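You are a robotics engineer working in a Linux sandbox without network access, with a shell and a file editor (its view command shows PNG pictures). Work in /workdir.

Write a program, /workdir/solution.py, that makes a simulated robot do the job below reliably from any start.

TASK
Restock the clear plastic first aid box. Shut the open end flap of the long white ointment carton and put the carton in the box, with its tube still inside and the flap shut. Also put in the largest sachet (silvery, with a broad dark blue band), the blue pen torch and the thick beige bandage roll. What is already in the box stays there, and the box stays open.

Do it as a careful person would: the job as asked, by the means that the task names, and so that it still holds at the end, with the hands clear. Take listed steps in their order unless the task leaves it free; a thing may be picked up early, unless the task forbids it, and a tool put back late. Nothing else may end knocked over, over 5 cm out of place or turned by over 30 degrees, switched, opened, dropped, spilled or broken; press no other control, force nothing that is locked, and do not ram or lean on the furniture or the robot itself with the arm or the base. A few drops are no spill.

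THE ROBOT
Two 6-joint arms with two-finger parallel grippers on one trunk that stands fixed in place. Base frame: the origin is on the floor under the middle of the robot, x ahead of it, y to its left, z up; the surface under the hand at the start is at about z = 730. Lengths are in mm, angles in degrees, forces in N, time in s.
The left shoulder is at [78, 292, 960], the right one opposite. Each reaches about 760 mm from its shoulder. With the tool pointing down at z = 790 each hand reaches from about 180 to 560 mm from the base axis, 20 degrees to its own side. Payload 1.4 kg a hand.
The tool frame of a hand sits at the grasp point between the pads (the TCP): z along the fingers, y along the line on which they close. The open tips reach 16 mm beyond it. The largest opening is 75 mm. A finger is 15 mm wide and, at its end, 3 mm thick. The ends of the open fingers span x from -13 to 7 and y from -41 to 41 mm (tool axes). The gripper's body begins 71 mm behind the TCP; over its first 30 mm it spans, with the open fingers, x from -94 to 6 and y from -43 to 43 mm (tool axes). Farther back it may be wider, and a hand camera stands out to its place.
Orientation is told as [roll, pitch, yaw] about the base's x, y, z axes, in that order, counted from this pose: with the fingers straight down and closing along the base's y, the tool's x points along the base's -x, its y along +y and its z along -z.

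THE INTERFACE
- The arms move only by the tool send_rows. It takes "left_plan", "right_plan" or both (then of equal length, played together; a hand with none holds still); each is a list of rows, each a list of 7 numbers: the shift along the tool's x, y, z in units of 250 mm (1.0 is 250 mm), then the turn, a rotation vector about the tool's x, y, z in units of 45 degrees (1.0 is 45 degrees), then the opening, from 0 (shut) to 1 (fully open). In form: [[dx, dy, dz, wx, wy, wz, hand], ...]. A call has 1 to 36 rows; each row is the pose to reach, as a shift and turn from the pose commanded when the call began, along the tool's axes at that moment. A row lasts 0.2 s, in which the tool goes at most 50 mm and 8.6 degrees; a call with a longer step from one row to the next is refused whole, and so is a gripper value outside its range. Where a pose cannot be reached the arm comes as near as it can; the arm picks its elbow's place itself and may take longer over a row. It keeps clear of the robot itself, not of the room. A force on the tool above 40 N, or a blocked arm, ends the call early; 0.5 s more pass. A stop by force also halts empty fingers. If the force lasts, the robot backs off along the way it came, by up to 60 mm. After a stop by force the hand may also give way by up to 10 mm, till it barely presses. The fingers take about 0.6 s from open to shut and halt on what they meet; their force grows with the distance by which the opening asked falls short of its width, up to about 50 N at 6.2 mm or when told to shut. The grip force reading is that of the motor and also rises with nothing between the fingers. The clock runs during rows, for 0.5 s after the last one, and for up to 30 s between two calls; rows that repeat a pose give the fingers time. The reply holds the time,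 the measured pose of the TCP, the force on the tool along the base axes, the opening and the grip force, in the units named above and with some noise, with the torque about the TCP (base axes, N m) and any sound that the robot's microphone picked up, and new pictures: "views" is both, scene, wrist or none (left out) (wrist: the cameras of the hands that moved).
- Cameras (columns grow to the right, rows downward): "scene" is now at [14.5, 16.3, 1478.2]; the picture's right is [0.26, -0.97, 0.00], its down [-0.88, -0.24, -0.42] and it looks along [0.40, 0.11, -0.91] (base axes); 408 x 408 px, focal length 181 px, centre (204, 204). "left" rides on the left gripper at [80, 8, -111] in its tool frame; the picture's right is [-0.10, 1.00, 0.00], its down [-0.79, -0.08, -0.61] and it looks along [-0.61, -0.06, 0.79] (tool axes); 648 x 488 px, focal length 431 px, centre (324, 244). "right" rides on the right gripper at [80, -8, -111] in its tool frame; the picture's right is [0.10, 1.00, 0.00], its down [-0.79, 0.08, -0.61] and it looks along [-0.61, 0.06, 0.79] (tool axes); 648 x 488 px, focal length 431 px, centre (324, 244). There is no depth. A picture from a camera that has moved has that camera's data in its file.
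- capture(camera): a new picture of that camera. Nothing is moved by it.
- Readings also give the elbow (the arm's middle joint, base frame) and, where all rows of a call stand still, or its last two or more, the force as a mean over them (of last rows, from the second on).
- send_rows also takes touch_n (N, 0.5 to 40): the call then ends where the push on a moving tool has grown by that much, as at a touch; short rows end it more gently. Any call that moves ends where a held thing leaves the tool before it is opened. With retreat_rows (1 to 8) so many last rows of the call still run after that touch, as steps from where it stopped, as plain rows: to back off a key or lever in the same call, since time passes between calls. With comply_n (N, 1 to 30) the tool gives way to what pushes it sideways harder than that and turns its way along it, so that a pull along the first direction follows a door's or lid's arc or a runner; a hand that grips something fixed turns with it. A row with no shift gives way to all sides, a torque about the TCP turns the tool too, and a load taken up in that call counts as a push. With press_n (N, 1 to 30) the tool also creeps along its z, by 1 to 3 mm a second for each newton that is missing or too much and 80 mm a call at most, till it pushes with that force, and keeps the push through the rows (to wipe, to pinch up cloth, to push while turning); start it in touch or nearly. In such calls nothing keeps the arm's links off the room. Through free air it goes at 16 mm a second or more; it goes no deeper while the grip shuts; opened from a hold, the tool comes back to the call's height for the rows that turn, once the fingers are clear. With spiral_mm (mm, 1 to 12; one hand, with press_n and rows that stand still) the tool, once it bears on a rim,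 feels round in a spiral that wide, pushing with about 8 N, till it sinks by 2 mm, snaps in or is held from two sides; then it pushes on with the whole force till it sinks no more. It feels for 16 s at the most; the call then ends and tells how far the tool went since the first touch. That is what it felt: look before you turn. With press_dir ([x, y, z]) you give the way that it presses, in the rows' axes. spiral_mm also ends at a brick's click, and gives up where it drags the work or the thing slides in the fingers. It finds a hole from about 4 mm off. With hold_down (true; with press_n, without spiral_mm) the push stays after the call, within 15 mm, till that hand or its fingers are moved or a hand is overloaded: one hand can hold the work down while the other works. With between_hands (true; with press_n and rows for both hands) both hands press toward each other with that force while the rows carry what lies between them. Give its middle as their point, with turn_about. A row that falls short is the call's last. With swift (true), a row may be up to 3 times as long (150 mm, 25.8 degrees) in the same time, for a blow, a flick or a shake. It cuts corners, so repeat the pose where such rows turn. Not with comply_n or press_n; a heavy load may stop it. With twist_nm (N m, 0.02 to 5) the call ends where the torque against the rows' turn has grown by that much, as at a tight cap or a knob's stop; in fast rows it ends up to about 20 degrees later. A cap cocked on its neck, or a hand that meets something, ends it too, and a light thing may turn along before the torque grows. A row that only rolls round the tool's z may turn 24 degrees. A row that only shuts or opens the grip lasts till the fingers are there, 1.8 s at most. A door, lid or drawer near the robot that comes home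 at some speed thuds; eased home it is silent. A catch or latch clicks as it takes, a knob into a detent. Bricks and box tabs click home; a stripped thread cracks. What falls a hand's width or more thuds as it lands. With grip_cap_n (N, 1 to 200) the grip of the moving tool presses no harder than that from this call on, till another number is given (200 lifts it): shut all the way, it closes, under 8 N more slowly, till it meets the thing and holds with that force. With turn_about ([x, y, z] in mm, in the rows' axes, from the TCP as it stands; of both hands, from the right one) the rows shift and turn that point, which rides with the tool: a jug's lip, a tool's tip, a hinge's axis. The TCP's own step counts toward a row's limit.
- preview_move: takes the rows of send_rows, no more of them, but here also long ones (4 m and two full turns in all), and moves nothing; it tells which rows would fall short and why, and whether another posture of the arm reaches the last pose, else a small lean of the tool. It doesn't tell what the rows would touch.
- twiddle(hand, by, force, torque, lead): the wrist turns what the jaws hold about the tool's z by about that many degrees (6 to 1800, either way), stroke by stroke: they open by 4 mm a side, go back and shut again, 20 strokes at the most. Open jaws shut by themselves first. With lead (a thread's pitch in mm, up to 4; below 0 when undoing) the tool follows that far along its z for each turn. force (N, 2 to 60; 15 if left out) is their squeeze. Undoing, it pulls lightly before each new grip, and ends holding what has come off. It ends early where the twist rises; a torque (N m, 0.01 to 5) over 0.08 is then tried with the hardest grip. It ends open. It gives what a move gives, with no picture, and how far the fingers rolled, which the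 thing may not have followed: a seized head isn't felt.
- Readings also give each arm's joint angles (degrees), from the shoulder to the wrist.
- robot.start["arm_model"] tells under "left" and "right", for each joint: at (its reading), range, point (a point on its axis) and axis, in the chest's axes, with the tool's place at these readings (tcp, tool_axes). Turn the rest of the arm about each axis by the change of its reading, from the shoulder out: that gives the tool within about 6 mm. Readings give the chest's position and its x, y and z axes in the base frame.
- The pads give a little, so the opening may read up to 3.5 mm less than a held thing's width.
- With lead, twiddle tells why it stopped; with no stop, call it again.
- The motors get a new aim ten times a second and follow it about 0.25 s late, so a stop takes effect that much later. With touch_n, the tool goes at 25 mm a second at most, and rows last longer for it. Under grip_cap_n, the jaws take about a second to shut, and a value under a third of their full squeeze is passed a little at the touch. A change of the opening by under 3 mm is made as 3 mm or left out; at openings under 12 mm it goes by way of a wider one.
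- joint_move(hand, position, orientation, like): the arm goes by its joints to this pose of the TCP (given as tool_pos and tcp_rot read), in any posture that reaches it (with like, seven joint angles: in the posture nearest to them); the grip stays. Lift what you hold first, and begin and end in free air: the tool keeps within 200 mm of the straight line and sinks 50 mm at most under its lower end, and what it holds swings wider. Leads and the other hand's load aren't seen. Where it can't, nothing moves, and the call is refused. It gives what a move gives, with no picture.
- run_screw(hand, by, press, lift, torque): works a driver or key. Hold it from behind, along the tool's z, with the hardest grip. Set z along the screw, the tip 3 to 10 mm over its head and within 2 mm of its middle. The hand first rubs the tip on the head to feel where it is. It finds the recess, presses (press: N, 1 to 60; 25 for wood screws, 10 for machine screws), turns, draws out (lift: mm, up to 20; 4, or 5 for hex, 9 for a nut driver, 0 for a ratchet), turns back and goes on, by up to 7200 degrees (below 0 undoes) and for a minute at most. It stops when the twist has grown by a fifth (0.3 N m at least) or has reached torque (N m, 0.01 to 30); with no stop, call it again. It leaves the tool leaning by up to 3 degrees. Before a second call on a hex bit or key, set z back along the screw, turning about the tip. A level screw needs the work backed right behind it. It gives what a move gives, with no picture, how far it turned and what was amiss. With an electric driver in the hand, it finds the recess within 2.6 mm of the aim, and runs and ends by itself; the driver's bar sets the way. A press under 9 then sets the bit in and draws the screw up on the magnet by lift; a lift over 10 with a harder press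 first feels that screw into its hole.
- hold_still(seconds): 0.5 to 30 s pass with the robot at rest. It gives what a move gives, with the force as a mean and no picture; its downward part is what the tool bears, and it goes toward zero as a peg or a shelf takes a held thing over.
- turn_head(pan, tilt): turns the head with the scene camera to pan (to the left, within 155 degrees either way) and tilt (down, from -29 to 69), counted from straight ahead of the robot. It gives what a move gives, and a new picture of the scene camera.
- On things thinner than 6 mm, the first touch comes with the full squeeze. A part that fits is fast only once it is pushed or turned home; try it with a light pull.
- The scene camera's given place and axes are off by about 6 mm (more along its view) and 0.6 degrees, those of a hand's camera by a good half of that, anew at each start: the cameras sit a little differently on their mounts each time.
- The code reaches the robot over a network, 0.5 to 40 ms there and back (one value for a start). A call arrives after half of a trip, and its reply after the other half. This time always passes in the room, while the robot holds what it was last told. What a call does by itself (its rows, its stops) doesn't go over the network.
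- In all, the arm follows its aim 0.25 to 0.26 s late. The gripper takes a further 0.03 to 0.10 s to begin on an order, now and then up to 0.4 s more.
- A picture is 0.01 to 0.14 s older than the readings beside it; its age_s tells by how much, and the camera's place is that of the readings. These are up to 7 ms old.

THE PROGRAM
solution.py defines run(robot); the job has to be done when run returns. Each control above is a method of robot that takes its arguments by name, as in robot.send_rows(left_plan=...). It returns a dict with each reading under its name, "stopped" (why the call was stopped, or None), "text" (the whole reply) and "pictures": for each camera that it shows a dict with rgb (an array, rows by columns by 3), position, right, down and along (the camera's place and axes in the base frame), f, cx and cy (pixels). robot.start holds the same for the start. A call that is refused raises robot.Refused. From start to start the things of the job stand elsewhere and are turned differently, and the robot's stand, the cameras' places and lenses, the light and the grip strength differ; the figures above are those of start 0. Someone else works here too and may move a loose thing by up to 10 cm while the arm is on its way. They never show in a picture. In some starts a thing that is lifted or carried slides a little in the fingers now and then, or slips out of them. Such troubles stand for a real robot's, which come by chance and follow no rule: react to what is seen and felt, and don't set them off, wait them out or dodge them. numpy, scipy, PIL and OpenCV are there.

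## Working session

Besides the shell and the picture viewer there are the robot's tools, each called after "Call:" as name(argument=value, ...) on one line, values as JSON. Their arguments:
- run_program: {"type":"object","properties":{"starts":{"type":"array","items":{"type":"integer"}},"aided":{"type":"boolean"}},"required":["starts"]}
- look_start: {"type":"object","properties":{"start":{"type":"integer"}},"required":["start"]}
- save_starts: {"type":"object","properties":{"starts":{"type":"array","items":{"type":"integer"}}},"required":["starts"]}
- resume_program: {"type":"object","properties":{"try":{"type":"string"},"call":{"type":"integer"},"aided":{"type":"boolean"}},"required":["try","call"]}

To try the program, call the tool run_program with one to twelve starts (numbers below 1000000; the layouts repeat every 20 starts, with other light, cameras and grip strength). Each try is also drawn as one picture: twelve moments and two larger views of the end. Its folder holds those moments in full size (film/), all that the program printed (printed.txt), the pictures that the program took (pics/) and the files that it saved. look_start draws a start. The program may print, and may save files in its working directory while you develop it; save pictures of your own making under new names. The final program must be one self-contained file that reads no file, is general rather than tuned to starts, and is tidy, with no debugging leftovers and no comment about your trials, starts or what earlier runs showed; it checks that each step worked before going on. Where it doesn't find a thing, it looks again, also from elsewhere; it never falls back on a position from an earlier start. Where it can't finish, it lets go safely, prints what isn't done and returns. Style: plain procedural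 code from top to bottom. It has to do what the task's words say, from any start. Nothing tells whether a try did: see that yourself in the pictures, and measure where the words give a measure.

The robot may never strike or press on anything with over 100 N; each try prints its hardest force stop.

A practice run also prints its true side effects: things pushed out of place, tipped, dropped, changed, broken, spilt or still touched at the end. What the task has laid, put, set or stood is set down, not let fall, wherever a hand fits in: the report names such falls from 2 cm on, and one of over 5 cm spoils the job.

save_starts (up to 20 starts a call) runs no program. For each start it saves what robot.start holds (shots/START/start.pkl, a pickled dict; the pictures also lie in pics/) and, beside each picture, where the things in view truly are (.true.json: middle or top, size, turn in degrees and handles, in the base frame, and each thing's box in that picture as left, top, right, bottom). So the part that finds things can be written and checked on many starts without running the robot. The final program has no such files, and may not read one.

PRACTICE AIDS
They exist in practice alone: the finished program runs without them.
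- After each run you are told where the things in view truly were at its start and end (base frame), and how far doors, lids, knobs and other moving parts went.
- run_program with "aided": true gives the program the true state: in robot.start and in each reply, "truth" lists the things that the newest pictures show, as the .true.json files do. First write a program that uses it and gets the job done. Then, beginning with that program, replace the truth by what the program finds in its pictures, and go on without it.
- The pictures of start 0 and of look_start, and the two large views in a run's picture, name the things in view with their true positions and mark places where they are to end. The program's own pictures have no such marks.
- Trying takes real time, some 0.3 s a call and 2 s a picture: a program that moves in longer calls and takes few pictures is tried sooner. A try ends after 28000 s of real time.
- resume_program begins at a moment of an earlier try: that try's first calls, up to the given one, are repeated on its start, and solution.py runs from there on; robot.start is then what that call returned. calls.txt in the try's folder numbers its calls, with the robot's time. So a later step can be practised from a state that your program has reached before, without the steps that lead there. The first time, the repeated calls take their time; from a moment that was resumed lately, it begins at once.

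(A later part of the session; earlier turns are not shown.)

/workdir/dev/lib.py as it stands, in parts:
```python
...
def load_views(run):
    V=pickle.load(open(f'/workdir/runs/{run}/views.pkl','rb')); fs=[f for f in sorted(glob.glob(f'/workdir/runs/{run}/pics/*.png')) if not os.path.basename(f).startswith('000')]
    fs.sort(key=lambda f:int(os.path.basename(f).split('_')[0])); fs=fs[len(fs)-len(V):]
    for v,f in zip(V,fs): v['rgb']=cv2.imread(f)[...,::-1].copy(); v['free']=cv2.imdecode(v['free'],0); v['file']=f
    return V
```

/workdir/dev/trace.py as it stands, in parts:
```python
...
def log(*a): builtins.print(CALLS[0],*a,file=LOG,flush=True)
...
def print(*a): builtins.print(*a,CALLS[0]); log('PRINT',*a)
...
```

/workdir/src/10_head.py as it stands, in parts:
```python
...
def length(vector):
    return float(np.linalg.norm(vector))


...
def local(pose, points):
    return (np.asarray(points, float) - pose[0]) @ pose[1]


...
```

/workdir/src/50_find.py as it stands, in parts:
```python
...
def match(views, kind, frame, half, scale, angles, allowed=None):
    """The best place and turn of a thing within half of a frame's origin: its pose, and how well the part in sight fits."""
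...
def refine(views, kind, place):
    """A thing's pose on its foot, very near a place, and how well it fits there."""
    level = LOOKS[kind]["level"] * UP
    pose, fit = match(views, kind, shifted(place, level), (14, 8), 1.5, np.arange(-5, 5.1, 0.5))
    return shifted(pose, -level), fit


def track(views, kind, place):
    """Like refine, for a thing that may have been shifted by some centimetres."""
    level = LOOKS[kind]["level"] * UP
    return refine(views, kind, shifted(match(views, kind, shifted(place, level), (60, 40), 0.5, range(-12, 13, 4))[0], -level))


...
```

Call:
run_program(starts=[301,302,307,309,311,312])

```text
start 301: the program ran to its end; ended at 420 s after 283 calls; force stops 0; side effects: none; picture: runs/021_start301/film.png
truly, at the start (base frame, mm): carton flap middle [267.0, 183.0, 758.0], turned to 100.0 degrees (shut 0.0, open 150.0); ointment carton middle [268.0, 254.0, 742.0], turned -91.0 degrees; first aid box middle [436.0, 311.0, 770.0], turned 1.0 degrees; rehydration salts sachet middle [300.0, 414.0, 732.0]; pen torch middle [271.0, -16.0, 738.0], turned -18.0 degrees; crepe bandage middle [480.0, 148.0, 750.0]; torch key middle [294.0, -24.0, 748.0], slid to -0.0 (shut 0.0, open 2.0); gauze bandage middle [394.0, 317.0, 751.0]; blister pack middle [400.0, -70.0, 732.0], turned 0.0 degrees; clear plastic bag middle [430.0, 329.0, 761.0]; gauze swab middle [427.0, 302.0, 757.0], its own corners [[410.0, 257.0, 769.0], [472.0, 285.0, 751.0], [445.0, 347.0, 750.0], [383.0, 321.0, 771.0]], 100% lying open; surgical tape roll middle [389.0, 230.0, 757.0], turned 90.0 degrees; cotton wool roll middle [437.0, 388.0, 753.0]; bottle cap middle [416.0, 245.0, 750.0], turned 91.0 degrees; first aid lid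 middle [436.0, 310.0, 736.0], turned -179.0 degrees; antiseptic bottle middle [455.0, 245.0, 750.0], turned 91.0 degrees
truly, at the end (base frame, mm): carton flap middle [432.0, 377.0, 756.0], turned to -0.0 degrees (shut 0.0, open 150.0); ointment carton middle [421.0, 318.0, 758.0], turned 79.0 degrees; first aid box middle [434.0, 311.0, 770.0], turned 1.0 degrees; rehydration salts sachet middle [471.0, 330.0, 746.0]; pen torch middle [387.0, 331.0, 772.0], turned 90.0 degrees; crepe bandage middle [462.0, 318.0, 768.0]; lid middle [355.0, -490.0, 859.0], turned 80.0 degrees; rubber stamp middle [250.0, -425.0, 769.0], turned 80.0 degrees; hand gel pump bottle middle [260.0, -515.0, 818.0], turned 100.0 degrees; torch key middle [388.0, 355.0, 781.0], slid to -0.0 (shut 0.0, open 2.0); contents list middle [285.0, -245.0, 731.0], its own corners [[238.0, -322.0, 730.0], [343.0, -315.0, 730.0], [332.0, -168.0, 730.0], [228.0, -175.0, 731.0]], 100% lying open; gauze bandage middle [383.0, 317.0, 751.0]; medicine bottle middle [355.0, -490.0, 798.0], turned 80.0 degrees; inspection card middle [355.0, -385.0, 730.0], its own corners [[302.0, -428.0, 730.0], [412.0, -422.0, 730.0], [408.0, -342.0, 730.0], [298.0, -348.0, 730.0]], 100% lying open; surgical tape roll middle [388.0, 230.0, 757.0], turned 90.0 degrees; tweezer arm middle [407.0, -291.0, 735.0], turned to -0.0 degrees (shut 0.0, open 2.0)
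truly, parts that move: carton flap turns from 0 (shut) to 150 (open) degrees: 100 at the start, 0 to 100 on the way, -0 at the end; torch key slides from 0 (shut) to 2 (open) mm: -0 at the start, -0 to -0 on the way, -0 at the end; tweezer arm turns from 0 (shut) to 2 (open) degrees: -0 at the start, -0 to -0 on the way, -0 at the end; Monday lid turns from 0 (shut) to 125 (open) degrees: -0 at the start, -0 to -0 on the way, -0 at the end; Tuesday lid turns from 0 (shut) to 125 (open) degrees: -0 at the start, -0 to -0 on the way, -0 at the end; Wednesday lid turns from 0 (shut) to 125 (open) degrees: -0 at the start, -0 to -0 on the way, -0 at the end; Thursday lid turns from 0 (shut) to 125 (open) degrees: -0 at the start, -0 to -0 on the way, -0 at the end
Looking again, since the carton is no longer where it was 102
Looking again, since the carton is no longer where it was 117
Looking again, since the torch is no longer where it was 198
seek box 274

start 302: the program ran to its end; ended at 378 s after 249 calls; force stops 0; side effects: none; picture: runs/021_start302/film.png
truly, at the start (base frame, mm): carton flap middle [217.0, 233.0, 758.0], turned to 100.0 degrees (shut 0.0, open 150.0); ointment carton middle [218.0, 304.0, 742.0], turned -91.0 degrees; first aid box middle [386.0, 361.0, 770.0], turned 1.0 degrees; rehydration salts sachet middle [250.0, 464.0, 732.0]; pen torch middle [214.0, 31.0, 738.0], turned -87.0 degrees; crepe bandage middle [430.0, 198.0, 750.0]; vitamin capsule middle [434.0, -318.0, 740.0], turned 5.0 degrees; vitamin capsule middle [437.0, -293.0, 740.0], turned -14.0 degrees; capsule dish middle [445.0, -305.0, 740.0], turned 0.0 degrees; vitamin capsule middle [458.0, -309.0, 740.0], turned 62.0 degrees;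 tweezer arm middle [357.0, -241.0, 735.0], turned to -0.0 degrees (shut 0.0, open 2.0); lid middle [305.0, -440.0, 859.0], turned 80.0 degrees; tweezers middle [350.0, -240.0, 732.0], turned 84.0 degrees; inspection card middle [305.0, -335.0, 730.0], its own corners [[252.0, -378.0, 730.0], [362.0, -372.0, 730.0], [358.0, -292.0, 730.0], [248.0, -298.0, 730.0]], 100% lying open; Monday lid middle [422.0, -172.0, 754.0], turned to -0.0 degrees (shut 0.0, open 125.0); medicine cup middle [460.0, -415.0, 751.0], turned 0.0 degrees
truly, at the end (base frame, mm): carton flap middle [363.0, 309.0, 762.0], turned to -0.0 degrees (shut 0.0, open 150.0); ointment carton middle [377.0, 367.0, 758.0], turned -105.0 degrees; first aid box middle [386.0, 360.0, 770.0], turned 1.0 degrees; rehydration salts sachet middle [426.0, 383.0, 748.0]; pen torch middle [354.0, 370.0, 768.0], turned -101.0 degrees; crepe bandage middle [413.0, 357.0, 775.0]; hand gel pump bottle pump middle [212.0, -475.0, 928.0], slid to -0.0 (shut 0.0, open 13.0); lid middle [305.0, -440.0, 859.0], turned 80.0 degrees; hand gel pump bottle middle [210.0, -465.0, 818.0], turned 100.0 degrees; rubber stamp middle [200.0, -375.0, 769.0], turned 80.0 degrees; medicine bottle middle [305.0, -440.0, 798.0], turned 80.0 degrees; torch key middle [355.0, 347.0, 779.0], slid to -0.0 (shut 0.0, open 2.0); surgical tape roll middle [339.0, 279.0, 756.0], turned 90.0 degrees; gauze bandage middle [336.0, 367.0, 751.0]; inspection card middle [305.0, -335.0, 730.0], its own corners [[252.0, -378.0, 730.0], [362.0, -372.0, 730.0], [358.0, -292.0, 730.0], [248.0, -298.0, 730.0]], 100% lying open; bottle cap middle [367.0, 293.0, 750.0], turned 91.0 degrees
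truly, parts that move: carton flap turns from 0 (shut) to 150 (open) degrees: 100 at the start, 0 to 100 on the way, -0 at the end; tweezer arm turns from 0 (shut) to 2 (open) degrees: -0 at the start, -0 to -0 on the way, -0 at the end; Monday lid turns from 0 (shut) to 125 (open) degrees: -0 at the start, -0 to -0 on the way, -0 at the end; torch key slides from 0 (shut) to 2 (open) mm: -0 at the start, -0 to -0 on the way, -0 at the end; Tuesday lid turns from 0 (shut) to 125 (open) degrees: -0 at the start, -0 to -0 on the way, -0 at the end; Wednesday lid turns from 0 (shut) to 125 (open) degrees: -0 at the start, -0 to -0 on the way, -0 at the end; Thursday lid turns from 0 (shut) to 125 (open) degrees: -0 at the start, -0 to -0 on the way, -0 at the end; hand gel pump bottle pump slides from 0 (shut) to 13 (open) mm: -0 at the start, -0 to -0 on the way, -0 at the end
Looking again, since the carton is no longer where it was 90
Looking again, since the carton is no longer where it was 96
Looking again, since the torch is no longer where it was 175

start 307: the program ran to its end; ended at 362 s after 243 calls; force stops 0; side effects: none; picture: runs/021_start307/film.png
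truly, at the start (base frame, mm): carton flap middle [283.0, 47.0, 758.0], turned to 100.0 degrees (shut 0.0, open 150.0); ointment carton middle [334.0, 96.0, 742.0], turned -136.0 degrees; first aid box middle [492.0, 18.0, 770.0], turned -44.0 degrees; rehydration salts sachet middle [469.0, 187.0, 732.0]; pen torch middle [292.0, -89.0, 738.0], turned -161.0 degrees; crepe bandage middle [409.0, -128.0, 750.0]; torch key middle [270.0, -96.0, 748.0], slid to -0.0 (shut 0.0, open 2.0); surgical tape roll middle [403.0, -6.0, 757.0], turned 45.0 degrees; blister pack middle [198.0, -226.0, 732.0], turned -45.0 degrees; bottle cap middle [432.0, -15.0, 750.0], turned 46.0 degrees; antiseptic bottle middle [460.0, -42.0, 750.0], turned 46.0 degrees; gauze bandage middle [467.0, 52.0, 751.0]; gauze swab middle [480.0, 18.0, 757.0], its own corners [[437.0, -2.0, 769.0], [500.0, -26.0, 751.0], [525.0, 37.0, 750.0], [463.0, 62.0, 771.0]], 100% lying open; clear plastic bag middle [502.0, 35.0, 761.0]; first aid lid middle [492.0, 18.0, 736.0], turned 136.0 degrees; cotton wool roll middle [547.0, 72.0, 753.0]
truly, at the end (base frame, mm): carton flap middle [535.0, 63.0, 753.0], turned to 0.0 degrees (shut 0.0, open 150.0); ointment carton middle [484.0, 31.0, 757.0], turned 32.0 degrees; first aid box middle [492.0, 18.0, 770.0], turned -44.0 degrees; rehydration salts sachet middle [536.0, 7.0, 747.0]; pen torch middle [479.0, 62.0, 776.0], turned -139.0 degrees; crepe bandage middle [513.0, 2.0, 767.0]; Thursday lid middle [199.0, -438.0, 754.0], turned to -0.0 degrees (shut 0.0, open 125.0); Friday lid middle [218.0, -455.0, 754.0], turned to -0.0 degrees (shut 0.0, open 125.0); blister pack middle [198.0, -226.0, 732.0], turned -45.0 degrees; pill box middle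 [200.0, -437.0, 741.0], turned -43.0 degrees; Saturday lid middle [237.0, -473.0, 754.0], turned to -0.0 degrees (shut 0.0, open 125.0); Sunday lid middle [256.0, -491.0, 754.0], turned to -0.0 degrees (shut 0.0, open 125.0); steel gallipot middle [181.0, -569.0, 748.0], turned -45.0 degrees; inspection card middle [-56.0, -417.0, 730.0], its own corners [[-124.0, -410.0, 730.0], [-42.0, -484.0, 730.0], [11.0, -424.0, 730.0], [-71.0, -351.0, 730.0]], 100% lying open; lid middle [-131.0, -491.0, 859.0], turned 35.0 degrees; torch key middle [460.0, 48.0, 785.0], slid to -0.0 (shut 0.0, open 2.0)
truly, parts that move: carton flap turns from 0 (shut) to 150 (open) degrees: 100 at the start, -0 to 100 on the way, 0 at the end; torch key slides from 0 (shut) to 2 (open) mm: -0 at the start, -0 to -0 on the way, -0 at the end; Friday lid turns from 0 (shut) to 125 (open) degrees: -0 at the start, -0 to -0 on the way, -0 at the end; Thursday lid turns from 0 (shut) to 125 (open) degrees: -0 at the start, -0 to -0 on the way, -0 at the end; Saturday lid turns from 0 (shut) to 125 (open) degrees: -0 at the start, -0 to -0 on the way, -0 at the end; Sunday lid turns from 0 (shut) to 125 (open) degrees: -0 at the start, -0 to -0 on the way, -0 at the end; Tuesday lid turns from 0 (shut) to 125 (open) degrees: -0 at the start, -0 to -0 on the way, -0 at the end; Monday lid turns from 0 (shut) to 125 (open) degrees: -0 at the start, -0 to -0 on the way, -0 at the end

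start 309: the program ran to its end; ended at 373 s after 248 calls; force stops 0; side effects: none; picture: runs/021_start309/film.png
truly, at the start (base frame, mm): carton flap middle [318.0, 12.0, 758.0], turned to 100.0 degrees (shut 0.0, open 150.0); ointment carton middle [369.0, 60.0, 742.0], turned -136.0 degrees; first aid box middle [528.0, -17.0, 770.0], turned -44.0 degrees; rehydration salts sachet middle [505.0, 152.0, 732.0]; pen torch middle [235.0, -114.0, 738.0], turned -90.0 degrees; crepe bandage middle [445.0, -164.0, 750.0]; torch key middle [235.0, -137.0, 748.0], slid to -0.0 (shut 0.0, open 2.0); surgical tape roll middle [438.0, -41.0, 757.0], turned 45.0 degrees; bottle cap middle [467.0, -50.0, 750.0], turned 46.0 degrees; blister pack middle [233.0, -262.0, 732.0], turned -45.0 degrees; antiseptic bottle middle [495.0, -78.0, 750.0], turned 46.0 degrees; gauze swab middle [515.0, -17.0, 757.0], its own corners [[472.0, -38.0, 769.0], [535.0, -61.0, 751.0], [560.0, 2.0, 750.0], [498.0, 27.0, 771.0]], 100% lying open; gauze bandage middle [503.0, 16.0, 751.0]; clear plastic bag middle [537.0, -1.0, 761.0]; first aid lid middle [528.0, -18.0, 736.0], turned 136.0 degrees; gauze swab middle [586.0, -182.0, 732.0], its own corners [[538.0, -195.0, 734.0], [599.0, -229.0, 731.0], [634.0, -168.0, 732.0], [573.0, -134.0, 732.0]], 100% lying open
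truly, at the end (base frame, mm): ointment carton middle [527.0, -7.0, 758.0], turned 32.0 degrees; first aid box middle [528.0, -18.0, 770.0], turned -44.0 degrees; rehydration salts sachet middle [571.0, -23.0, 744.0]; pen torch middle [512.0, 11.0, 764.0], turned -142.0 degrees; crepe bandage middle [559.0, -51.0, 764.0]; Monday lid middle [177.0, -420.0, 754.0], turned to -0.0 degrees (shut 0.0, open 125.0); Tuesday lid middle [196.0, -438.0, 754.0], turned to -0.0 degrees (shut 0.0, open 125.0); Wednesday lid middle [215.0, -455.0, 754.0], turned to -0.0 degrees (shut 0.0, open 125.0); blister pack middle [233.0, -262.0, 732.0], turned -45.0 degrees; Thursday lid middle [234.0, -473.0, 754.0], turned to -0.0 degrees (shut 0.0, open 125.0); Friday lid middle [253.0, -491.0, 754.0], turned to -0.0 degrees (shut 0.0, open 125.0); pill box middle [235.0, -472.0, 741.0], turned -43.0 degrees; Saturday lid middle [272.0, -508.0, 754.0], turned to -0.0 degrees (shut 0.0, open 125.0); Sunday lid middle [291.0, -526.0, 754.0], turned to -0.0 degrees (shut 0.0, open 125.0); capsule dish middle [99.0, -530.0, 740.0], turned -45.0 degrees; steel gallipot middle [216.0, -605.0, 748.0], turned -45.0 degrees
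truly, parts that move: carton flap turns from 0 (shut) to 150 (open) degrees: 100 at the start, 0 to 100 on the way, -0 at the end; torch key slides from 0 (shut) to 2 (open) mm: -0 at the start, -0 to -0 on the way, -0 at the end; Tuesday lid turns from 0 (shut) to 125 (open) degrees: -0 at the start, -0 to -0 on the way, -0 at the end; Wednesday lid turns from 0 (shut) to 125 (open) degrees: -0 at the start, -0 to -0 on the way, -0 at the end; Thursday lid turns from 0 (shut) to 125 (open) degrees: -0 at the start, -0 to -0 on the way, -0 at the end; Friday lid turns from 0 (shut) to 125 (open) degrees: -0 at the start, -0 to -0 on the way, -0 at the end; Saturday lid turns from 0 (shut) to 125 (open) degrees: -0 at the start, -0 to -0 on the way, -0 at the end; Monday lid turns from 0 (shut) to 125 (open) degrees: -0 at the start, -0 to -0 on the way, -0 at the end

start 311: the program ran to its end; ended at 395 s after 260 calls; force stops 0; side effects: none; picture: runs/021_start311/film.png
truly, at the start (base frame, mm): carton flap middle [318.0, 12.0, 758.0], turned to 100.0 degrees (shut 0.0, open 150.0); ointment carton middle [369.0, 60.0, 742.0], turned -136.0 degrees; first aid box middle [528.0, -17.0, 770.0], turned -44.0 degrees; rehydration salts sachet middle [505.0, 152.0, 732.0]; pen torch middle [268.0, -148.0, 738.0], turned -109.0 degrees; crepe bandage middle [445.0, -164.0, 750.0]; torch key middle [261.0, -171.0, 748.0], slid to -0.0 (shut 0.0, open 2.0); surgical tape roll middle [438.0, -41.0, 757.0], turned 45.0 degrees; blister pack middle [233.0, -262.0, 732.0], turned -45.0 degrees; bottle cap middle [467.0, -50.0, 750.0], turned 46.0 degrees; gauze bandage middle [503.0, 16.0, 751.0]; antiseptic bottle middle [495.0, -78.0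, 750.0], turned 46.0 degrees; gauze swab middle [515.0, -17.0, 757.0], its own corners [[472.0, -38.0, 769.0], [535.0, -61.0, 751.0], [560.0, 2.0, 750.0], [498.0, 27.0, 771.0]], 100% lying open; clear plastic bag middle [537.0, -1.0, 761.0]; first aid lid middle [528.0, -18.0, 736.0], turned 136.0 degrees; cotton wool roll middle [583.0, 36.0, 753.0]
truly, at the end (base frame, mm): ointment carton middle [526.0, -4.0, 758.0], turned 37.0 degrees; first aid box middle [528.0, -18.0, 770.0], turned -44.0 degrees; rehydration salts sachet middle [560.0, -29.0, 741.0]; pen torch middle [509.0, 10.0, 766.0], turned -141.0 degrees; crepe bandage middle [559.0, -50.0, 762.0]; Monday lid middle [177.0, -420.0, 754.0], turned to -0.0 degrees (shut 0.0, open 125.0); Tuesday lid middle [196.0, -438.0, 754.0], turned to -0.0 degrees (shut 0.0, open 125.0); Wednesday lid middle [215.0, -455.0, 754.0], turned to -0.0 degrees (shut 0.0, open 125.0); blister pack middle [233.0, -262.0, 732.0], turned -45.0 degrees; Thursday lid middle [234.0, -473.0, 754.0], turned to -0.0 degrees (shut 0.0, open 125.0); Friday lid middle [253.0, -491.0, 754.0], turned to -0.0 degrees (shut 0.0, open 125.0); pill box middle [235.0, -472.0, 741.0], turned -43.0 degrees; Saturday lid middle [272.0, -508.0, 754.0], turned to -0.0 degrees (shut 0.0, open 125.0); Sunday lid middle [291.0, -526.0, 754.0], turned to -0.0 degrees (shut 0.0, open 125.0); capsule dish middle [99.0, -530.0, 740.0], turned -45.0 degrees; steel gallipot middle [216.0, -605.0, 748.0], turned -45.0 degrees
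truly, parts that move: carton flap turns from 0 (shut) to 150 (open) degrees: 100 at the start, 0 to 100 on the way, -0 at the end; torch key slides from 0 (shut) to 2 (open) mm: -0 at the start, -0 to -0 on the way, -0 at the end; Tuesday lid turns from 0 (shut) to 125 (open) degrees: -0 at the start, -0 to -0 on the way, -0 at the end; Wednesday lid turns from 0 (shut) to 125 (open) degrees: -0 at the start, -0 to -0 on the way, -0 at the end; Thursday lid turns from 0 (shut) to 125 (open) degrees: -0 at the start, -0 to -0 on the way, -0 at the end; Friday lid turns from 0 (shut) to 125 (open) degrees: -0 at the start, -0 to -0 on the way, -0 at the end; Saturday lid turns from 0 (shut) to 125 (open) degrees: -0 at the start, -0 to -0 on the way, -0 at the end; Sunday lid turns from 0 (shut) to 125 (open) degrees: -0 at the start, -0 to -0 on the way, -0 at the end
seek carton 92

start 312: the program ran to its end; ended at 492 s after 352 calls; force stops 0; side effects: none; picture: runs/021_start312/film.png
truly, at the start (base frame, mm): carton flap middle [367.0, 83.0, 758.0], turned to 100.0 degrees (shut 0.0, open 150.0); ointment carton middle [368.0, 154.0, 742.0], turned -91.0 degrees; first aid box middle [536.0, 211.0, 770.0], turned 1.0 degrees; rehydration salts sachet middle [400.0, 314.0, 732.0]; pen torch middle [367.0, -190.0, 738.0], turned -70.0 degrees; crepe bandage middle [580.0, 48.0, 750.0]; torch key middle [374.0, -213.0, 748.0], slid to -0.0 (shut 0.0, open 2.0); gauze bandage middle [494.0, 217.0, 751.0]; clear plastic bag middle [530.0, 229.0, 761.0]; surgical tape roll middle [489.0, 130.0, 757.0], turned 90.0 degrees; gauze swab middle [527.0, 202.0, 757.0], its own corners [[510.0, 157.0, 769.0], [572.0, 185.0, 751.0],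 [545.0, 247.0, 750.0], [483.0, 221.0, 771.0]], 100% lying open; cotton wool roll middle [537.0, 288.0, 753.0]; bottle cap middle [516.0, 145.0, 750.0], turned 91.0 degrees; first aid lid middle [536.0, 210.0, 736.0], turned -179.0 degrees; blister pack middle [500.0, -170.0, 732.0], turned 0.0 degrees; antiseptic bottle middle [555.0, 145.0, 750.0], turned 91.0 degrees
truly, at the end (base frame, mm): carton flap middle [549.0, 270.0, 750.0], turned to -0.0 degrees (shut 0.0, open 150.0); ointment carton middle [527.0, 214.0, 751.0], turned 69.0 degrees; first aid box middle [529.0, 211.0, 770.0], turned 3.0 degrees; rehydration salts sachet middle [567.0, 225.0, 752.0]; pen torch middle [499.0, 219.0, 763.0], turned -101.0 degrees; crepe bandage middle [564.0, 186.0, 772.0]; contents list middle [385.0, -345.0, 731.0], its own corners [[338.0, -422.0, 730.0], [443.0, -415.0, 730.0], [432.0, -268.0, 730.0], [328.0, -275.0, 731.0]], 100% lying open; rubber stamp middle [350.0, -525.0, 769.0], turned 80.0 degrees; gauze bandage middle [477.0, 218.0, 751.0]; hand gel pump bottle middle [360.0, -615.0, 818.0], turned 100.0 degrees; lid middle [455.0, -590.0, 859.0], turned 80.0 degrees; torch key middle [501.0, 197.0, 776.0], slid to -0.0 (shut 0.0, open 2.0); blister pack middle [495.0, -310.0, 732.0], turned 14.0 degrees; inspection card middle [455.0, -485.0, 730.0], its own corners [[402.0, -528.0, 730.0], [512.0, -522.0, 730.0], [508.0, -442.0, 730.0], [398.0, -448.0, 730.0]], 100% lying open; cotton wool roll middle [528.0, 300.0, 753.0]; tweezer arm middle [507.0, -391.0, 735.0], turned to -0.0 degrees (shut 0.0, open 2.0)
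truly, parts that move: carton flap turns from 0 (shut) to 150 (open) degrees: 100 at the start, 0 to 100 on the way, -0 at the end; torch key slides from 0 (shut) to 2 (open) mm: -0 at the start, -0 to -0 on the way, -0 at the end; tweezer arm turns from 0 (shut) to 2 (open) degrees: -0 at the start, -0 to -0 on the way, -0 at the end; Monday lid turns from 0 (shut) to 125 (open) degrees: -0 at the start, -0 to -0 on the way, -0 at the end; Tuesday lid turns from 0 (shut) to 125 (open) degrees: -0 at the start, -0 to -0 on the way, -0 at the end; Wednesday lid turns from 0 (shut) to 125 (open) degrees: -0 at the start, -0 to -0 on the way, -0 at the end; Thursday lid turns from 0 (shut) to 125 (open) degrees: -0 at the start, -0 to -0 on the way, -0 at the end
Looking again, since the carton is no longer where it was 67
Looking again, since the carton is no longer where it was 82
Looking again, since the carton is no longer where it was 133
Looking again, since the carton is no longer where it was 150
Looking again, since the bandage is no longer where it was 285
Looking again, since the bandage is no longer where it was 304
```

```bash
cd /workdir && for r in runs/021_*; do echo == $r; grep -E "TRACK|PRINT|SEEK|changed" $r/log.txt | awk '{$1=$1};1' | tr '\n' ';' | sed 's/TRACK //g; s/fit //g'; echo; done
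```

```text
== runs/021_start301
58 open carton 0.69 d [2.7 2.7] -0.5;63 open carton 0.66 d [2.7 0. ] -0.5;70 open carton 0.68 d [-4.7 0.7] -0.5;93 carton 0.73 d [-0. 3.3] -0.5;95 carton 0.72 d [0. 0.] -0.5;102 carton 0.45 d [-45.3 -22. ] 1.0;102 PRINT Looking again, since the carton is no longer where it was;108 carton 0.74 d [0.7 4. ] -0.5;110 carton 0.71 d [-0.7 0. ] -0.5;117 carton 0.49 d [-43.3 -22.7] 2.0;117 PRINT Looking again, since the carton is no longer where it was;123 carton 0.74 d [0.7 2.7] -0.5;125 carton 0.71 d [-0.7 0. ] 0.5;132 carton 0.42 d [-46. -22.] 1.0;154 changed 5617 0;159 sachet 0.72 d [-1.3 4. ] -0.5;163 sachet 0.71 d [0. 0.7] -0.5;169 sachet 0.75 d [-2. 0.] -0.5;191 changed 1521 0;198 torch 0.49 d [ 6.9 38.5] 3.0;198 PRINT Looking again, since the torch is no longer where it was;206 torch 0.87 d [-1.3 3.3] -0.5;210 torch 0.82 d [ 0.7 -2. ] -0.5;216 torch 0.72 d [ 2. -0.7] -0.5;237 changed 3617 0;242 bandage 0.90 d [-1.4 -4.7] -1.5;246 bandage 0.89 d [-1.3 -1.4] -2.5;253 bandage 0.87 d [-3.3 -0. ] -5.5;274 changed 3964 1284;274 SEEK box;
== runs/021_start302
58 open carton 0.59 d [-2. 1.3] 0.5;60 open carton 0.55 d [-2.7 0.7] 0.5;67 open carton 0.50 d [-6. 0.] 0.5;90 carton 0.37 d [2.7 0.7] 0.5;90 PRINT Looking again, since the carton is no longer where it was;96 carton 0.39 d [2.7 2. ] -0.5;96 PRINT Looking again, since the carton is no longer where it was;102 carton 0.37 d [2. 0.7] -0.5;104 carton 0.40 d [1.3 1.3] -0.5;111 carton 0.73 d [0.7 0.7] -1.0;132 changed 6606 0;137 sachet 0.76 d [-2. 2.7] 0.5;143 sachet 0.75 d [-0.7 0. ] 0.5;149 sachet 0.67 d [1.3 1.3] -0.5;170 changed 2476 0;175 torch 0.60 d [-17.3 15.9] 1.5;175 PRINT Looking again, since the torch is no longer where it was;181 torch 0.81 d [0. 1.3] 0.5;185 torch 0.80 d [0. 0.] 0.5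;191 torch 0.72 d [ 2.7 -1.3] -0.5;212 changed 3904 6;217 bandage 0.89 d [-4. -1.3] -2.5;219 bandage 0.88 d [-4. 0.] -2.5;226 bandage 0.88 d [-2.6 1.4] -2.5;248 changed 2829 0;
== runs/021_start307
58 open carton 0.64 d [-2. -1.3] 0.5;60 open carton 0.63 d [-2. -0.7] 0.5;67 open carton 0.65 d [-4.7 -0. ] 0.5;92 carton 0.80 d [0.7 0.7] 0.5;94 carton 0.80 d [0. 0.] 0.5;101 carton 0.71 d [-0.7 -0.7] 0.5;125 changed 6587 2;130 sachet 0.79 d [0. 1.3] 0.5;134 sachet 0.78 d [ 0.7 -0. ] 0.5;141 sachet 0.67 d [ 0.6 -0.6] -1.0;165 changed 3078 0;172 torch 0.87 d [-4.7 2. ] -0.5;176 torch 0.88 d [-4. 0.7] -0.5;184 torch 0.83 d [-4.7 -0. ] -0.5;205 changed 3959 0;211 bandage 0.87 d [-0.7 2. ] -2.5;213 bandage 0.89 d [-2.7 2. ] -1.5;220 bandage 0.86 d [-2.6 0.7] -2.5;242 changed 3343 2;
== runs/021_start309
60 open carton 0.67 d [-2.7 -0.7] 0.5;62 open carton 0.67 d [-4.7 -0.7] 0.5;69 open carton 0.70 d [-6. -0.] 0.5;94 carton 0.79 d [0. 0.] 0.5;96 carton 0.79 d [-2. -0.7] 0.5;103 carton 0.71 d [-1.3 -0. ] 0.5;127 changed 6846 0;134 sachet 0.79 d [-0.7 -0.7] 0.5;138 sachet 0.79 d [-0. 0.7] 0.5;145 sachet 0.71 d [2. 1.3] -0.5;169 changed 1935 0;174 torch 0.84 d [-4. 1.3] -0.5;178 torch 0.78 d [-6.7 -1.3] 0.5;184 torch 0.56 d [-8. -1.3] 0.5;209 changed 3463 0;214 bandage 0.87 d [-0.6 0.7] -2.5;216 bandage 0.87 d [0.7 0.6] -2.5;223 bandage 0.87 d [-0.6 -1.2] -6.5;247 changed 3119 438;
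== runs/021_start311
60 open carton 0.63 d [ 4. -1.3] 0.5;63 open carton 0.59 d [ 2.7 -0. ] 0.5;71 open carton 0.64 d [-6.7 -1. ] 0.5;92 SEEK carton;103 carton 0.78 d [-1.3 -0.7] 0.5;107 carton 0.79 d [-1.3 0.7] 0.5;115 carton 0.71 d [-0.7 -0. ] -0.5;140 changed 4195 0;147 sachet 0.79 d [-0. -2.] -0.5;152 sachet 0.77 d [0. 0.] -0.5;160 sachet 0.66 d [0.7 1.3] -0.5;184 changed 3482 3;189 torch 0.85 d [-3.3 0.7] -0.5;193 torch 0.79 d [-8.7 -0.7] -0.5;199 torch 0.60 d [-10. -1.3] -0.5;223 changed 2878 0;228 bandage 0.88 d [-2. 3.3] -2.5;230 bandage 0.88 d [-2.7 1.4] -2.5;237 bandage 0.86 d [-3.9 1.3] -2.5;259 changed 2559 96;
== runs/021_start312
58 open carton 0.61 d [1.3 0.7] 1.0;60 open carton 0.56 d [0.7 0.7] 1.0;67 open carton 0.48 d [-44. -1.3] 4.5;67 PRINT Looking again, since the carton is no longer where it was;73 open carton 0.61 d [2.7 0.7] 0.5;75 open carton 0.57 d [1.3 0.7] 0.5;82 open carton 0.51 d [-48.7 -2. ] 4.5;82 PRINT Looking again, since the carton is no longer where it was;88 open carton 0.61 d [2.7 0.7] 0.5;90 open carton 0.55 d [ 1.3 -0.7] 0.5;97 open carton 0.48 d [-43.3 -2.6] 4.5;124 carton 0.69 d [0. 2.] 0.5;126 carton 0.68 d [0.7 0.7] 0.5;133 carton 0.41 d [-46.7 -0.7] -0.5;133 PRINT Looking again, since the carton is no longer where it was;139 carton 0.70 d [0. 0.7] 0.5;142 carton 0.67 d [0. 0.7] 0.5;150 carton 0.38 d [-46.7 0. ] -0.5;150 PRINT Looking again, since the carton is no longer where it was;156 carton 0.70 d [-0.7 1.3] 0.5;158 carton 0.68 d [-0.7 0.7] 0.5;165 carton 0.39 d [-46.7 0.7] -0.5;188 changed 5549 0;193 sachet 0.74 d [-0.7 -0.7] -0.5;197 sachet 0.79 d [0.7 0. ] -0.5;203 sachet 0.71 d [0.7 0.7] -1.0;224 changed 2444 195;231 torch 0.76 d [-10. 4.] 0.5;234 torch 0.71 d [-8.7 -1.3] 0.5;241 torch 0.60 d [-1.2 -2.1] -0.5;266 changed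 3169 7;272 bandage 0.89 d [-2.7 -6.6] -5.5;276 bandage 0.85 d [-4. 1.3] -7.0;285 bandage 1.07 d [-10.7 2.1] -9.5;285 PRINT Looking again, since the bandage is no longer where it was;293 bandage 0.87 d [-4.7 -4.6] -5.5;296 bandage 0.85 d [-5.3 -0.1] -6.5;304 bandage 1.01 d [-14. -0.7] -7.0;304 PRINT Looking again, since the bandage is no longer where it was;312 bandage 0.89 d [-1.3 0.1] -5.5;316 bandage 0.85 d [-2.7 -4. ] -5.5;325 bandage 0.97 d [-11.3 -2. ] 5.5;351 changed 3027 745;
```

```bash
cd /workdir && cat dev/lib.py dev/t43.py dev/m.py; ls runs/021_start301 runs/021_start301/pics | head -60; sed -n '/^8[5-9] \|^9[0-9] /p' runs/021_start311/log.txt | head -40
```

```text
import glob,pickle,time,sys,os
for f in sorted(glob.glob('/workdir/src/*.py')): exec(compile(open(f).read(),f,'exec'))
sys.path.insert(0,'/workdir/dev')
from m import norm,montage
np.set_printoptions(suppress=True,precision=1,linewidth=170)
def tri(views,pairs):
    P=[]
    for i,j,a,b in pairs:
        A,B=views[i]['pose'],views[j]['pose']; a=a@A[1].T; b=b@B[1].T; t=B[0]-A[0]; c=(a*b).sum(1)
        s=(a@t-c*(b@t))/(1-c*c); u=(c*(a@t)-b@t)/(1-c*c); X=A[0]+a*s[:,None]; Y=B[0]+b*u[:,None]
        ok=(np.linalg.norm(X-Y,axis=1)<.8)&(c<np.cos(np.radians(15))); P.append(((X+Y)/2)[ok])
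    return np.vstack(P)
def true_bot(s):
    st=pickle.load(open(f'/workdir/shots/{s}/start.pkl','rb')); T=TRUTH[s]
    bot={'robot':None,'reply':dict(st),'arms':{h:make_arm(st,h) for h in HANDS},'stowed':[]}
    b=T['first aid box']; box=flat_pose(*b['centre'][:2],TABLE,b['yaw'])
    at=lambda u,v,yaw:compose(box,flat_pose(v,u,0,yaw))
    bot['places']={'box':box,'carton':flat_pose(*T['ointment carton']['centre'][:2],TABLE,T['ointment carton']['yaw']),'sachet':at(101.5,-137.5,-93),'bandage':at(-163,41,15.5),
        'torch':flat_pose(*T['pen torch']['centre'][:2],TABLE,T['pen torch']['yaw'])}
    return bot
import json
TRUTH={}
for s in range(20):
    TRUTH[s]={}
    for f in glob.glob(f'/workdir/shots/{s}/pics/*.true.json'):
        j=json.load(open(f)); j=j if isinstance(j,list) else j.get('things',j.get('truth'))
        for t in j: TRUTH[s][t['name']]=t
def load_views(run):
    V=pickle.load(open(f'/workdir/runs/{run}/views.pkl','rb')); fs=[f for f in sorted(glob.glob(f'/workdir/runs/{run}/pics/*.png')) if not os.path.basename(f).startswith('000')]
    fs.sort(key=lambda f:int(os.path.basename(f).split('_')[0])); fs=fs[len(fs)-len(V):]
    for v,f in zip(V,fs): v['rgb']=cv2.imread(f)[...,::-1].copy(); v['free']=cv2.imdecode(v['free'],0); v['file']=f
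    return V
exec(open('dev/lib.py').read())
# draws the believed place of a thing into the views taken at some calls: run kind calls...
ims=[];labs=[]
for spec in sys.argv[1:]:
    run,kind,*calls=spec.split(',')
    V=load_views(run)
    for v in V:
        if str(v['call']) in calls:
            im=norm(v['rgb'])[...,::-1].copy(); L,W,H=THINGS[kind]['size']
            for P,col in ((v['places'][kind],(0,0,255)),):
                for z in (0,H):
                    q=project(v,apply(P,[[-L/2,-W/2,z],[L/2,-W/2,z],[L/2,W/2,z],[-L/2,W/2,z]])); cv2.polylines(im,[np.int32(q)],True,col if z else (0,200,0),1)
            ims.append(im); labs.append('%s %d %s'%(run[-3:],v['call'],v['hand']))
cv2.imwrite('dev/a.png',montage(ims,min(3,len(ims)),0.8,labs))
#!/usr/bin/env python3
# montage: m.py out cols scale files...
import sys,cv2,numpy as np,os
def norm(im):
    im=im.astype(np.float32); p=np.percentile(im,99); return np.clip((im/p)**0.8*255,0,255).astype(np.uint8)
def montage(ims,cols,scale=1.,labels=None):
    out=[]
    H=max(i.shape[0] for i in ims); W=max(i.shape[1] for i in ims)
    for k,i in enumerate(ims):
        if i.ndim==2: i=np.dstack([i]*3)
        c=np.zeros((H,W,3),np.uint8); c[:i.shape[0],:i.shape[1]]=i
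        if scale!=1: c=cv2.resize(c,None,fx=scale,fy=scale,interpolation=cv2.INTER_AREA if scale<1 else cv2.INTER_CUBIC)
        if labels: cv2.putText(c,str(labels[k]),(3,14),0,0.45,(0,0,255),1,cv2.LINE_AA)
        out.append(c)
    while len(out)%cols: out.append(np.zeros_like(out[0]))
    return np.vstack([np.hstack(out[i:i+cols]) for i in range(0,len(out),cols)])
if __name__=='__main__':
    fs=sys.argv[4:]
    cv2.imwrite(sys.argv[1],montage([norm(cv2.imread(f)) for f in fs],int(sys.argv[2]),float(sys.argv[3]),[os.path.basename(f)[:-4] for f in fs]))
runs/021_start301:
calls.txt
film
film.png
fr.pkl
log.txt
pics
printed.txt
solution.py
state_053_carton.pkl
state_087_carton.pkl
state_103_carton.pkl
state_118_carton.pkl
state_154_sachet.pkl
state_191_torch.pkl
state_199_torch.pkl
state_237_bandage.pkl
views.pkl

runs/021_start301/pics:
000_left.json
000_left.png
000_right.json
000_right.png
000_scene.json
000_scene.png
003_left.json
003_left.png
006_left.json
006_left.png
008_left.json
008_left.png
010_left.json
010_left.png
012_left.json
012_left.png
015_left.json
015_left.png
018_right.json
018_right.png
020_right.json
020_right.png
023_right.json
023_right.png
025_right.json
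025_right.png
027_right.json
027_right.png
029_right.json
029_right.png
032_right.json
032_right.png
034_right.json
034_right.png
036_right.json
036_right.png
039_right.json
039_right.png
041_right.json
041_right.png
85    play 2 r tcp [303.3  -2.2 753.2] F [ 2.3  2.8 -2.5] w 0.0 g 0.0 err [ 0.2 -3.7 -3.4] 
86    rise r tcp [290.5 -11.4 859.9] F [ 2.   0.8 -3.9] w 0.0 g 0.1 
87    hold 39 l tcp [397.7  86.9 750.1] F [-0.8 -0.3  0.5] w 39.4 g 0.0
88    rise l tcp [398.1  87.6 854.8] F [-3.1  0.6 -2.1] w 39.4 g 0.1 
88    rise l tcp [398.1  87.6 854.8] F [-3.1  0.6 -2.1] w 39.4 g 0.1 
89    hold 14.0 r tcp [290.5 -10.6 861. ] F [ 0.1 -1.2 -2.5] w 14.1 g 0.2
89    rise r tcp [290.5 -10.6 861. ] F [ 0.1 -1.2 -2.5] w 14.1 g 0.2 
89 == STATE carton clock 150.1
92   refine open carton 1 fit 0.47 [322.5 115.4 730. ] 44.5 d [2.  0.7]
92   refine open carton 1 fit 0.37 [317.8 117.2 730. ] -135.5 d [ 0.  -5.3]
92  spot carton False [369.1  63.5 730. ] -136.5
92  SEEK carton
98   refine open carton 3 fit 0.75 [371.1  60.5 730. ] -137.5 d [0.7 0. ]
98   refine open carton 3 fit 0.65 [374.6  57.4 730. ] 42.5 d [ 0.  -4.7]
98  spot carton True [371.1  60.5 730. ] -137.5
```

```bash
cd /workdir && python3 dev/t43.py 021_start301,carton,102 021_start302,carton,90 021_start311,carton,92 021_start312,carton,67,133 021_start312,bandage,285 && echo ok
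```

```text
ok
```

View /workdir/dev/a.png

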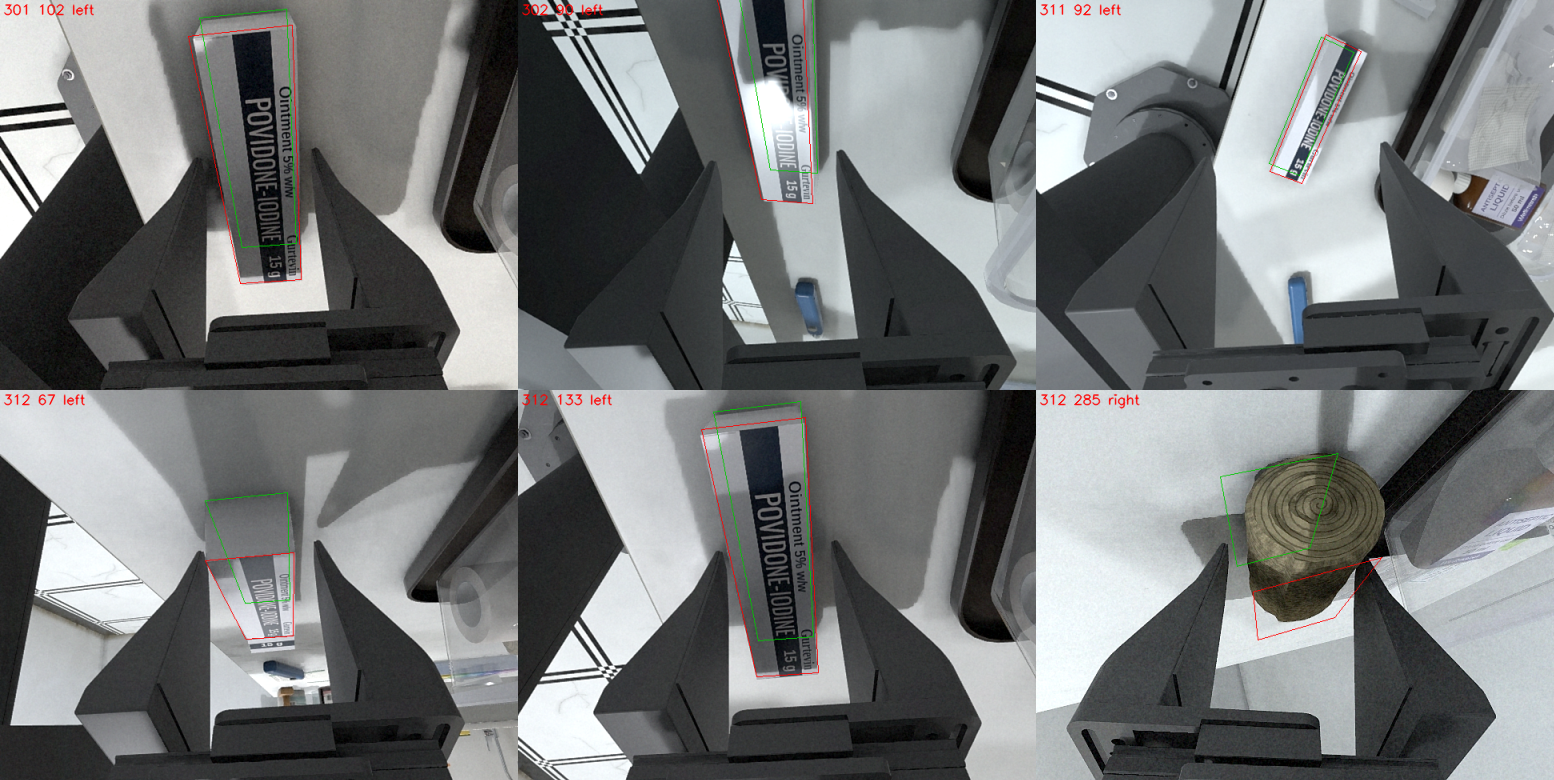

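```bash
cd /workdir && cat > dev/t47.py <<'EOF'
exec(open('dev/lib.py').read())
import re
# for each watch look: fit at the known place against the best fit round it
for run in sorted(sum([glob.glob('runs/'+p) for p in sys.argv[1:]],[])):
    run=os.path.basename(run); V={v['call']:v for v in load_views(run)}
    out=[]
    for l in open(f'runs/{run}/log.txt'):
        m=re.match(r'(\d+)\s+TRACK (.*) fit',l)
        if not m: continue
        c,k=int(m[1]),m[2]; v=V[c]; known=v['places'][k.split()[-1]]
        p,f=refine([v],k,known); q,g=track([v],k,known)
        d=local(known,p[0]); e=local(known,q[0])
        if f<0.62 or length(e)>9 or length(d-e)>3: out.append('%d %s stay %.2f (%.0f %.0f) best %.2f (%.0f %.0f)'%(c,k,f,d[0],d[1],g,e[0],e[1]))
    print(run); print('\n'.join('   '+o for o in out))
EOF
python3 dev/t47.py '021_*'
```

```text
021_start301
   102 carton stay 0.23 (1 1) best 0.45 (-45 -22)
   117 carton stay 0.22 (0 0) best 0.49 (-43 -23)
   132 carton stay 0.24 (0 1) best 0.42 (-46 -22)
   198 torch stay -0.01 (-14 7) best 0.49 (7 38)
021_start302
   58 open carton stay 0.59 (-2 1) best 0.59 (-2 1)
   60 open carton stay 0.55 (-3 1) best 0.55 (-3 1)
   67 open carton stay 0.50 (-6 0) best 0.50 (-6 0)
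   90 carton stay 0.37 (3 1) best 0.37 (3 1)
   96 carton stay 0.39 (3 2) best 0.39 (3 2)
   102 carton stay 0.37 (2 1) best 0.37 (2 1)
   104 carton stay 0.40 (1 1) best 0.40 (1 1)
   175 torch stay 0.23 (5 8) best 0.60 (-17 16)
021_start307

021_start309
   184 torch stay 0.56 (-8 -1) best 0.56 (-8 -1)
021_start311
   63 open carton stay 0.59 (3 -0) best 0.59 (3 -0)
   199 torch stay 0.60 (-10 -1) best 0.60 (-10 -1)
021_start312
   58 open carton stay 0.61 (1 1) best 0.61 (1 1)
   60 open carton stay 0.56 (1 1) best 0.56 (1 1)
   67 open carton stay 0.44 (-7 1) best 0.48 (-44 -1)
   73 open carton stay 0.61 (3 1) best 0.61 (3 1)
   75 open carton stay 0.57 (1 1) best 0.57 (1 1)
   82 open carton stay 0.46 (-7 0) best 0.51 (-49 -2)
   88 open carton stay 0.61 (3 1) best 0.61 (3 1)
   90 open carton stay 0.55 (1 -1) best 0.55 (1 -1)
   97 open carton stay 0.42 (-7 -0) best 0.48 (-43 -3)
   133 carton stay 0.28 (1 -1) best 0.41 (-47 -1)
   150 carton stay 0.22 (1 -0) best 0.38 (-47 0)
   165 carton stay 0.29 (1 1) best 0.39 (-47 1)
   231 torch stay 0.76 (-10 4) best 0.76 (-10 4)
   241 torch stay 0.60 (-1 -3) best 0.60 (-1 -2)
   285 bandage stay 1.06 (-11 3) best 1.07 (-11 2)
   304 bandage stay 1.01 (-14 -1) best 1.01 (-14 -1)
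   325 bandage stay 0.97 (-11 -2) best 0.97 (-11 -2)
```

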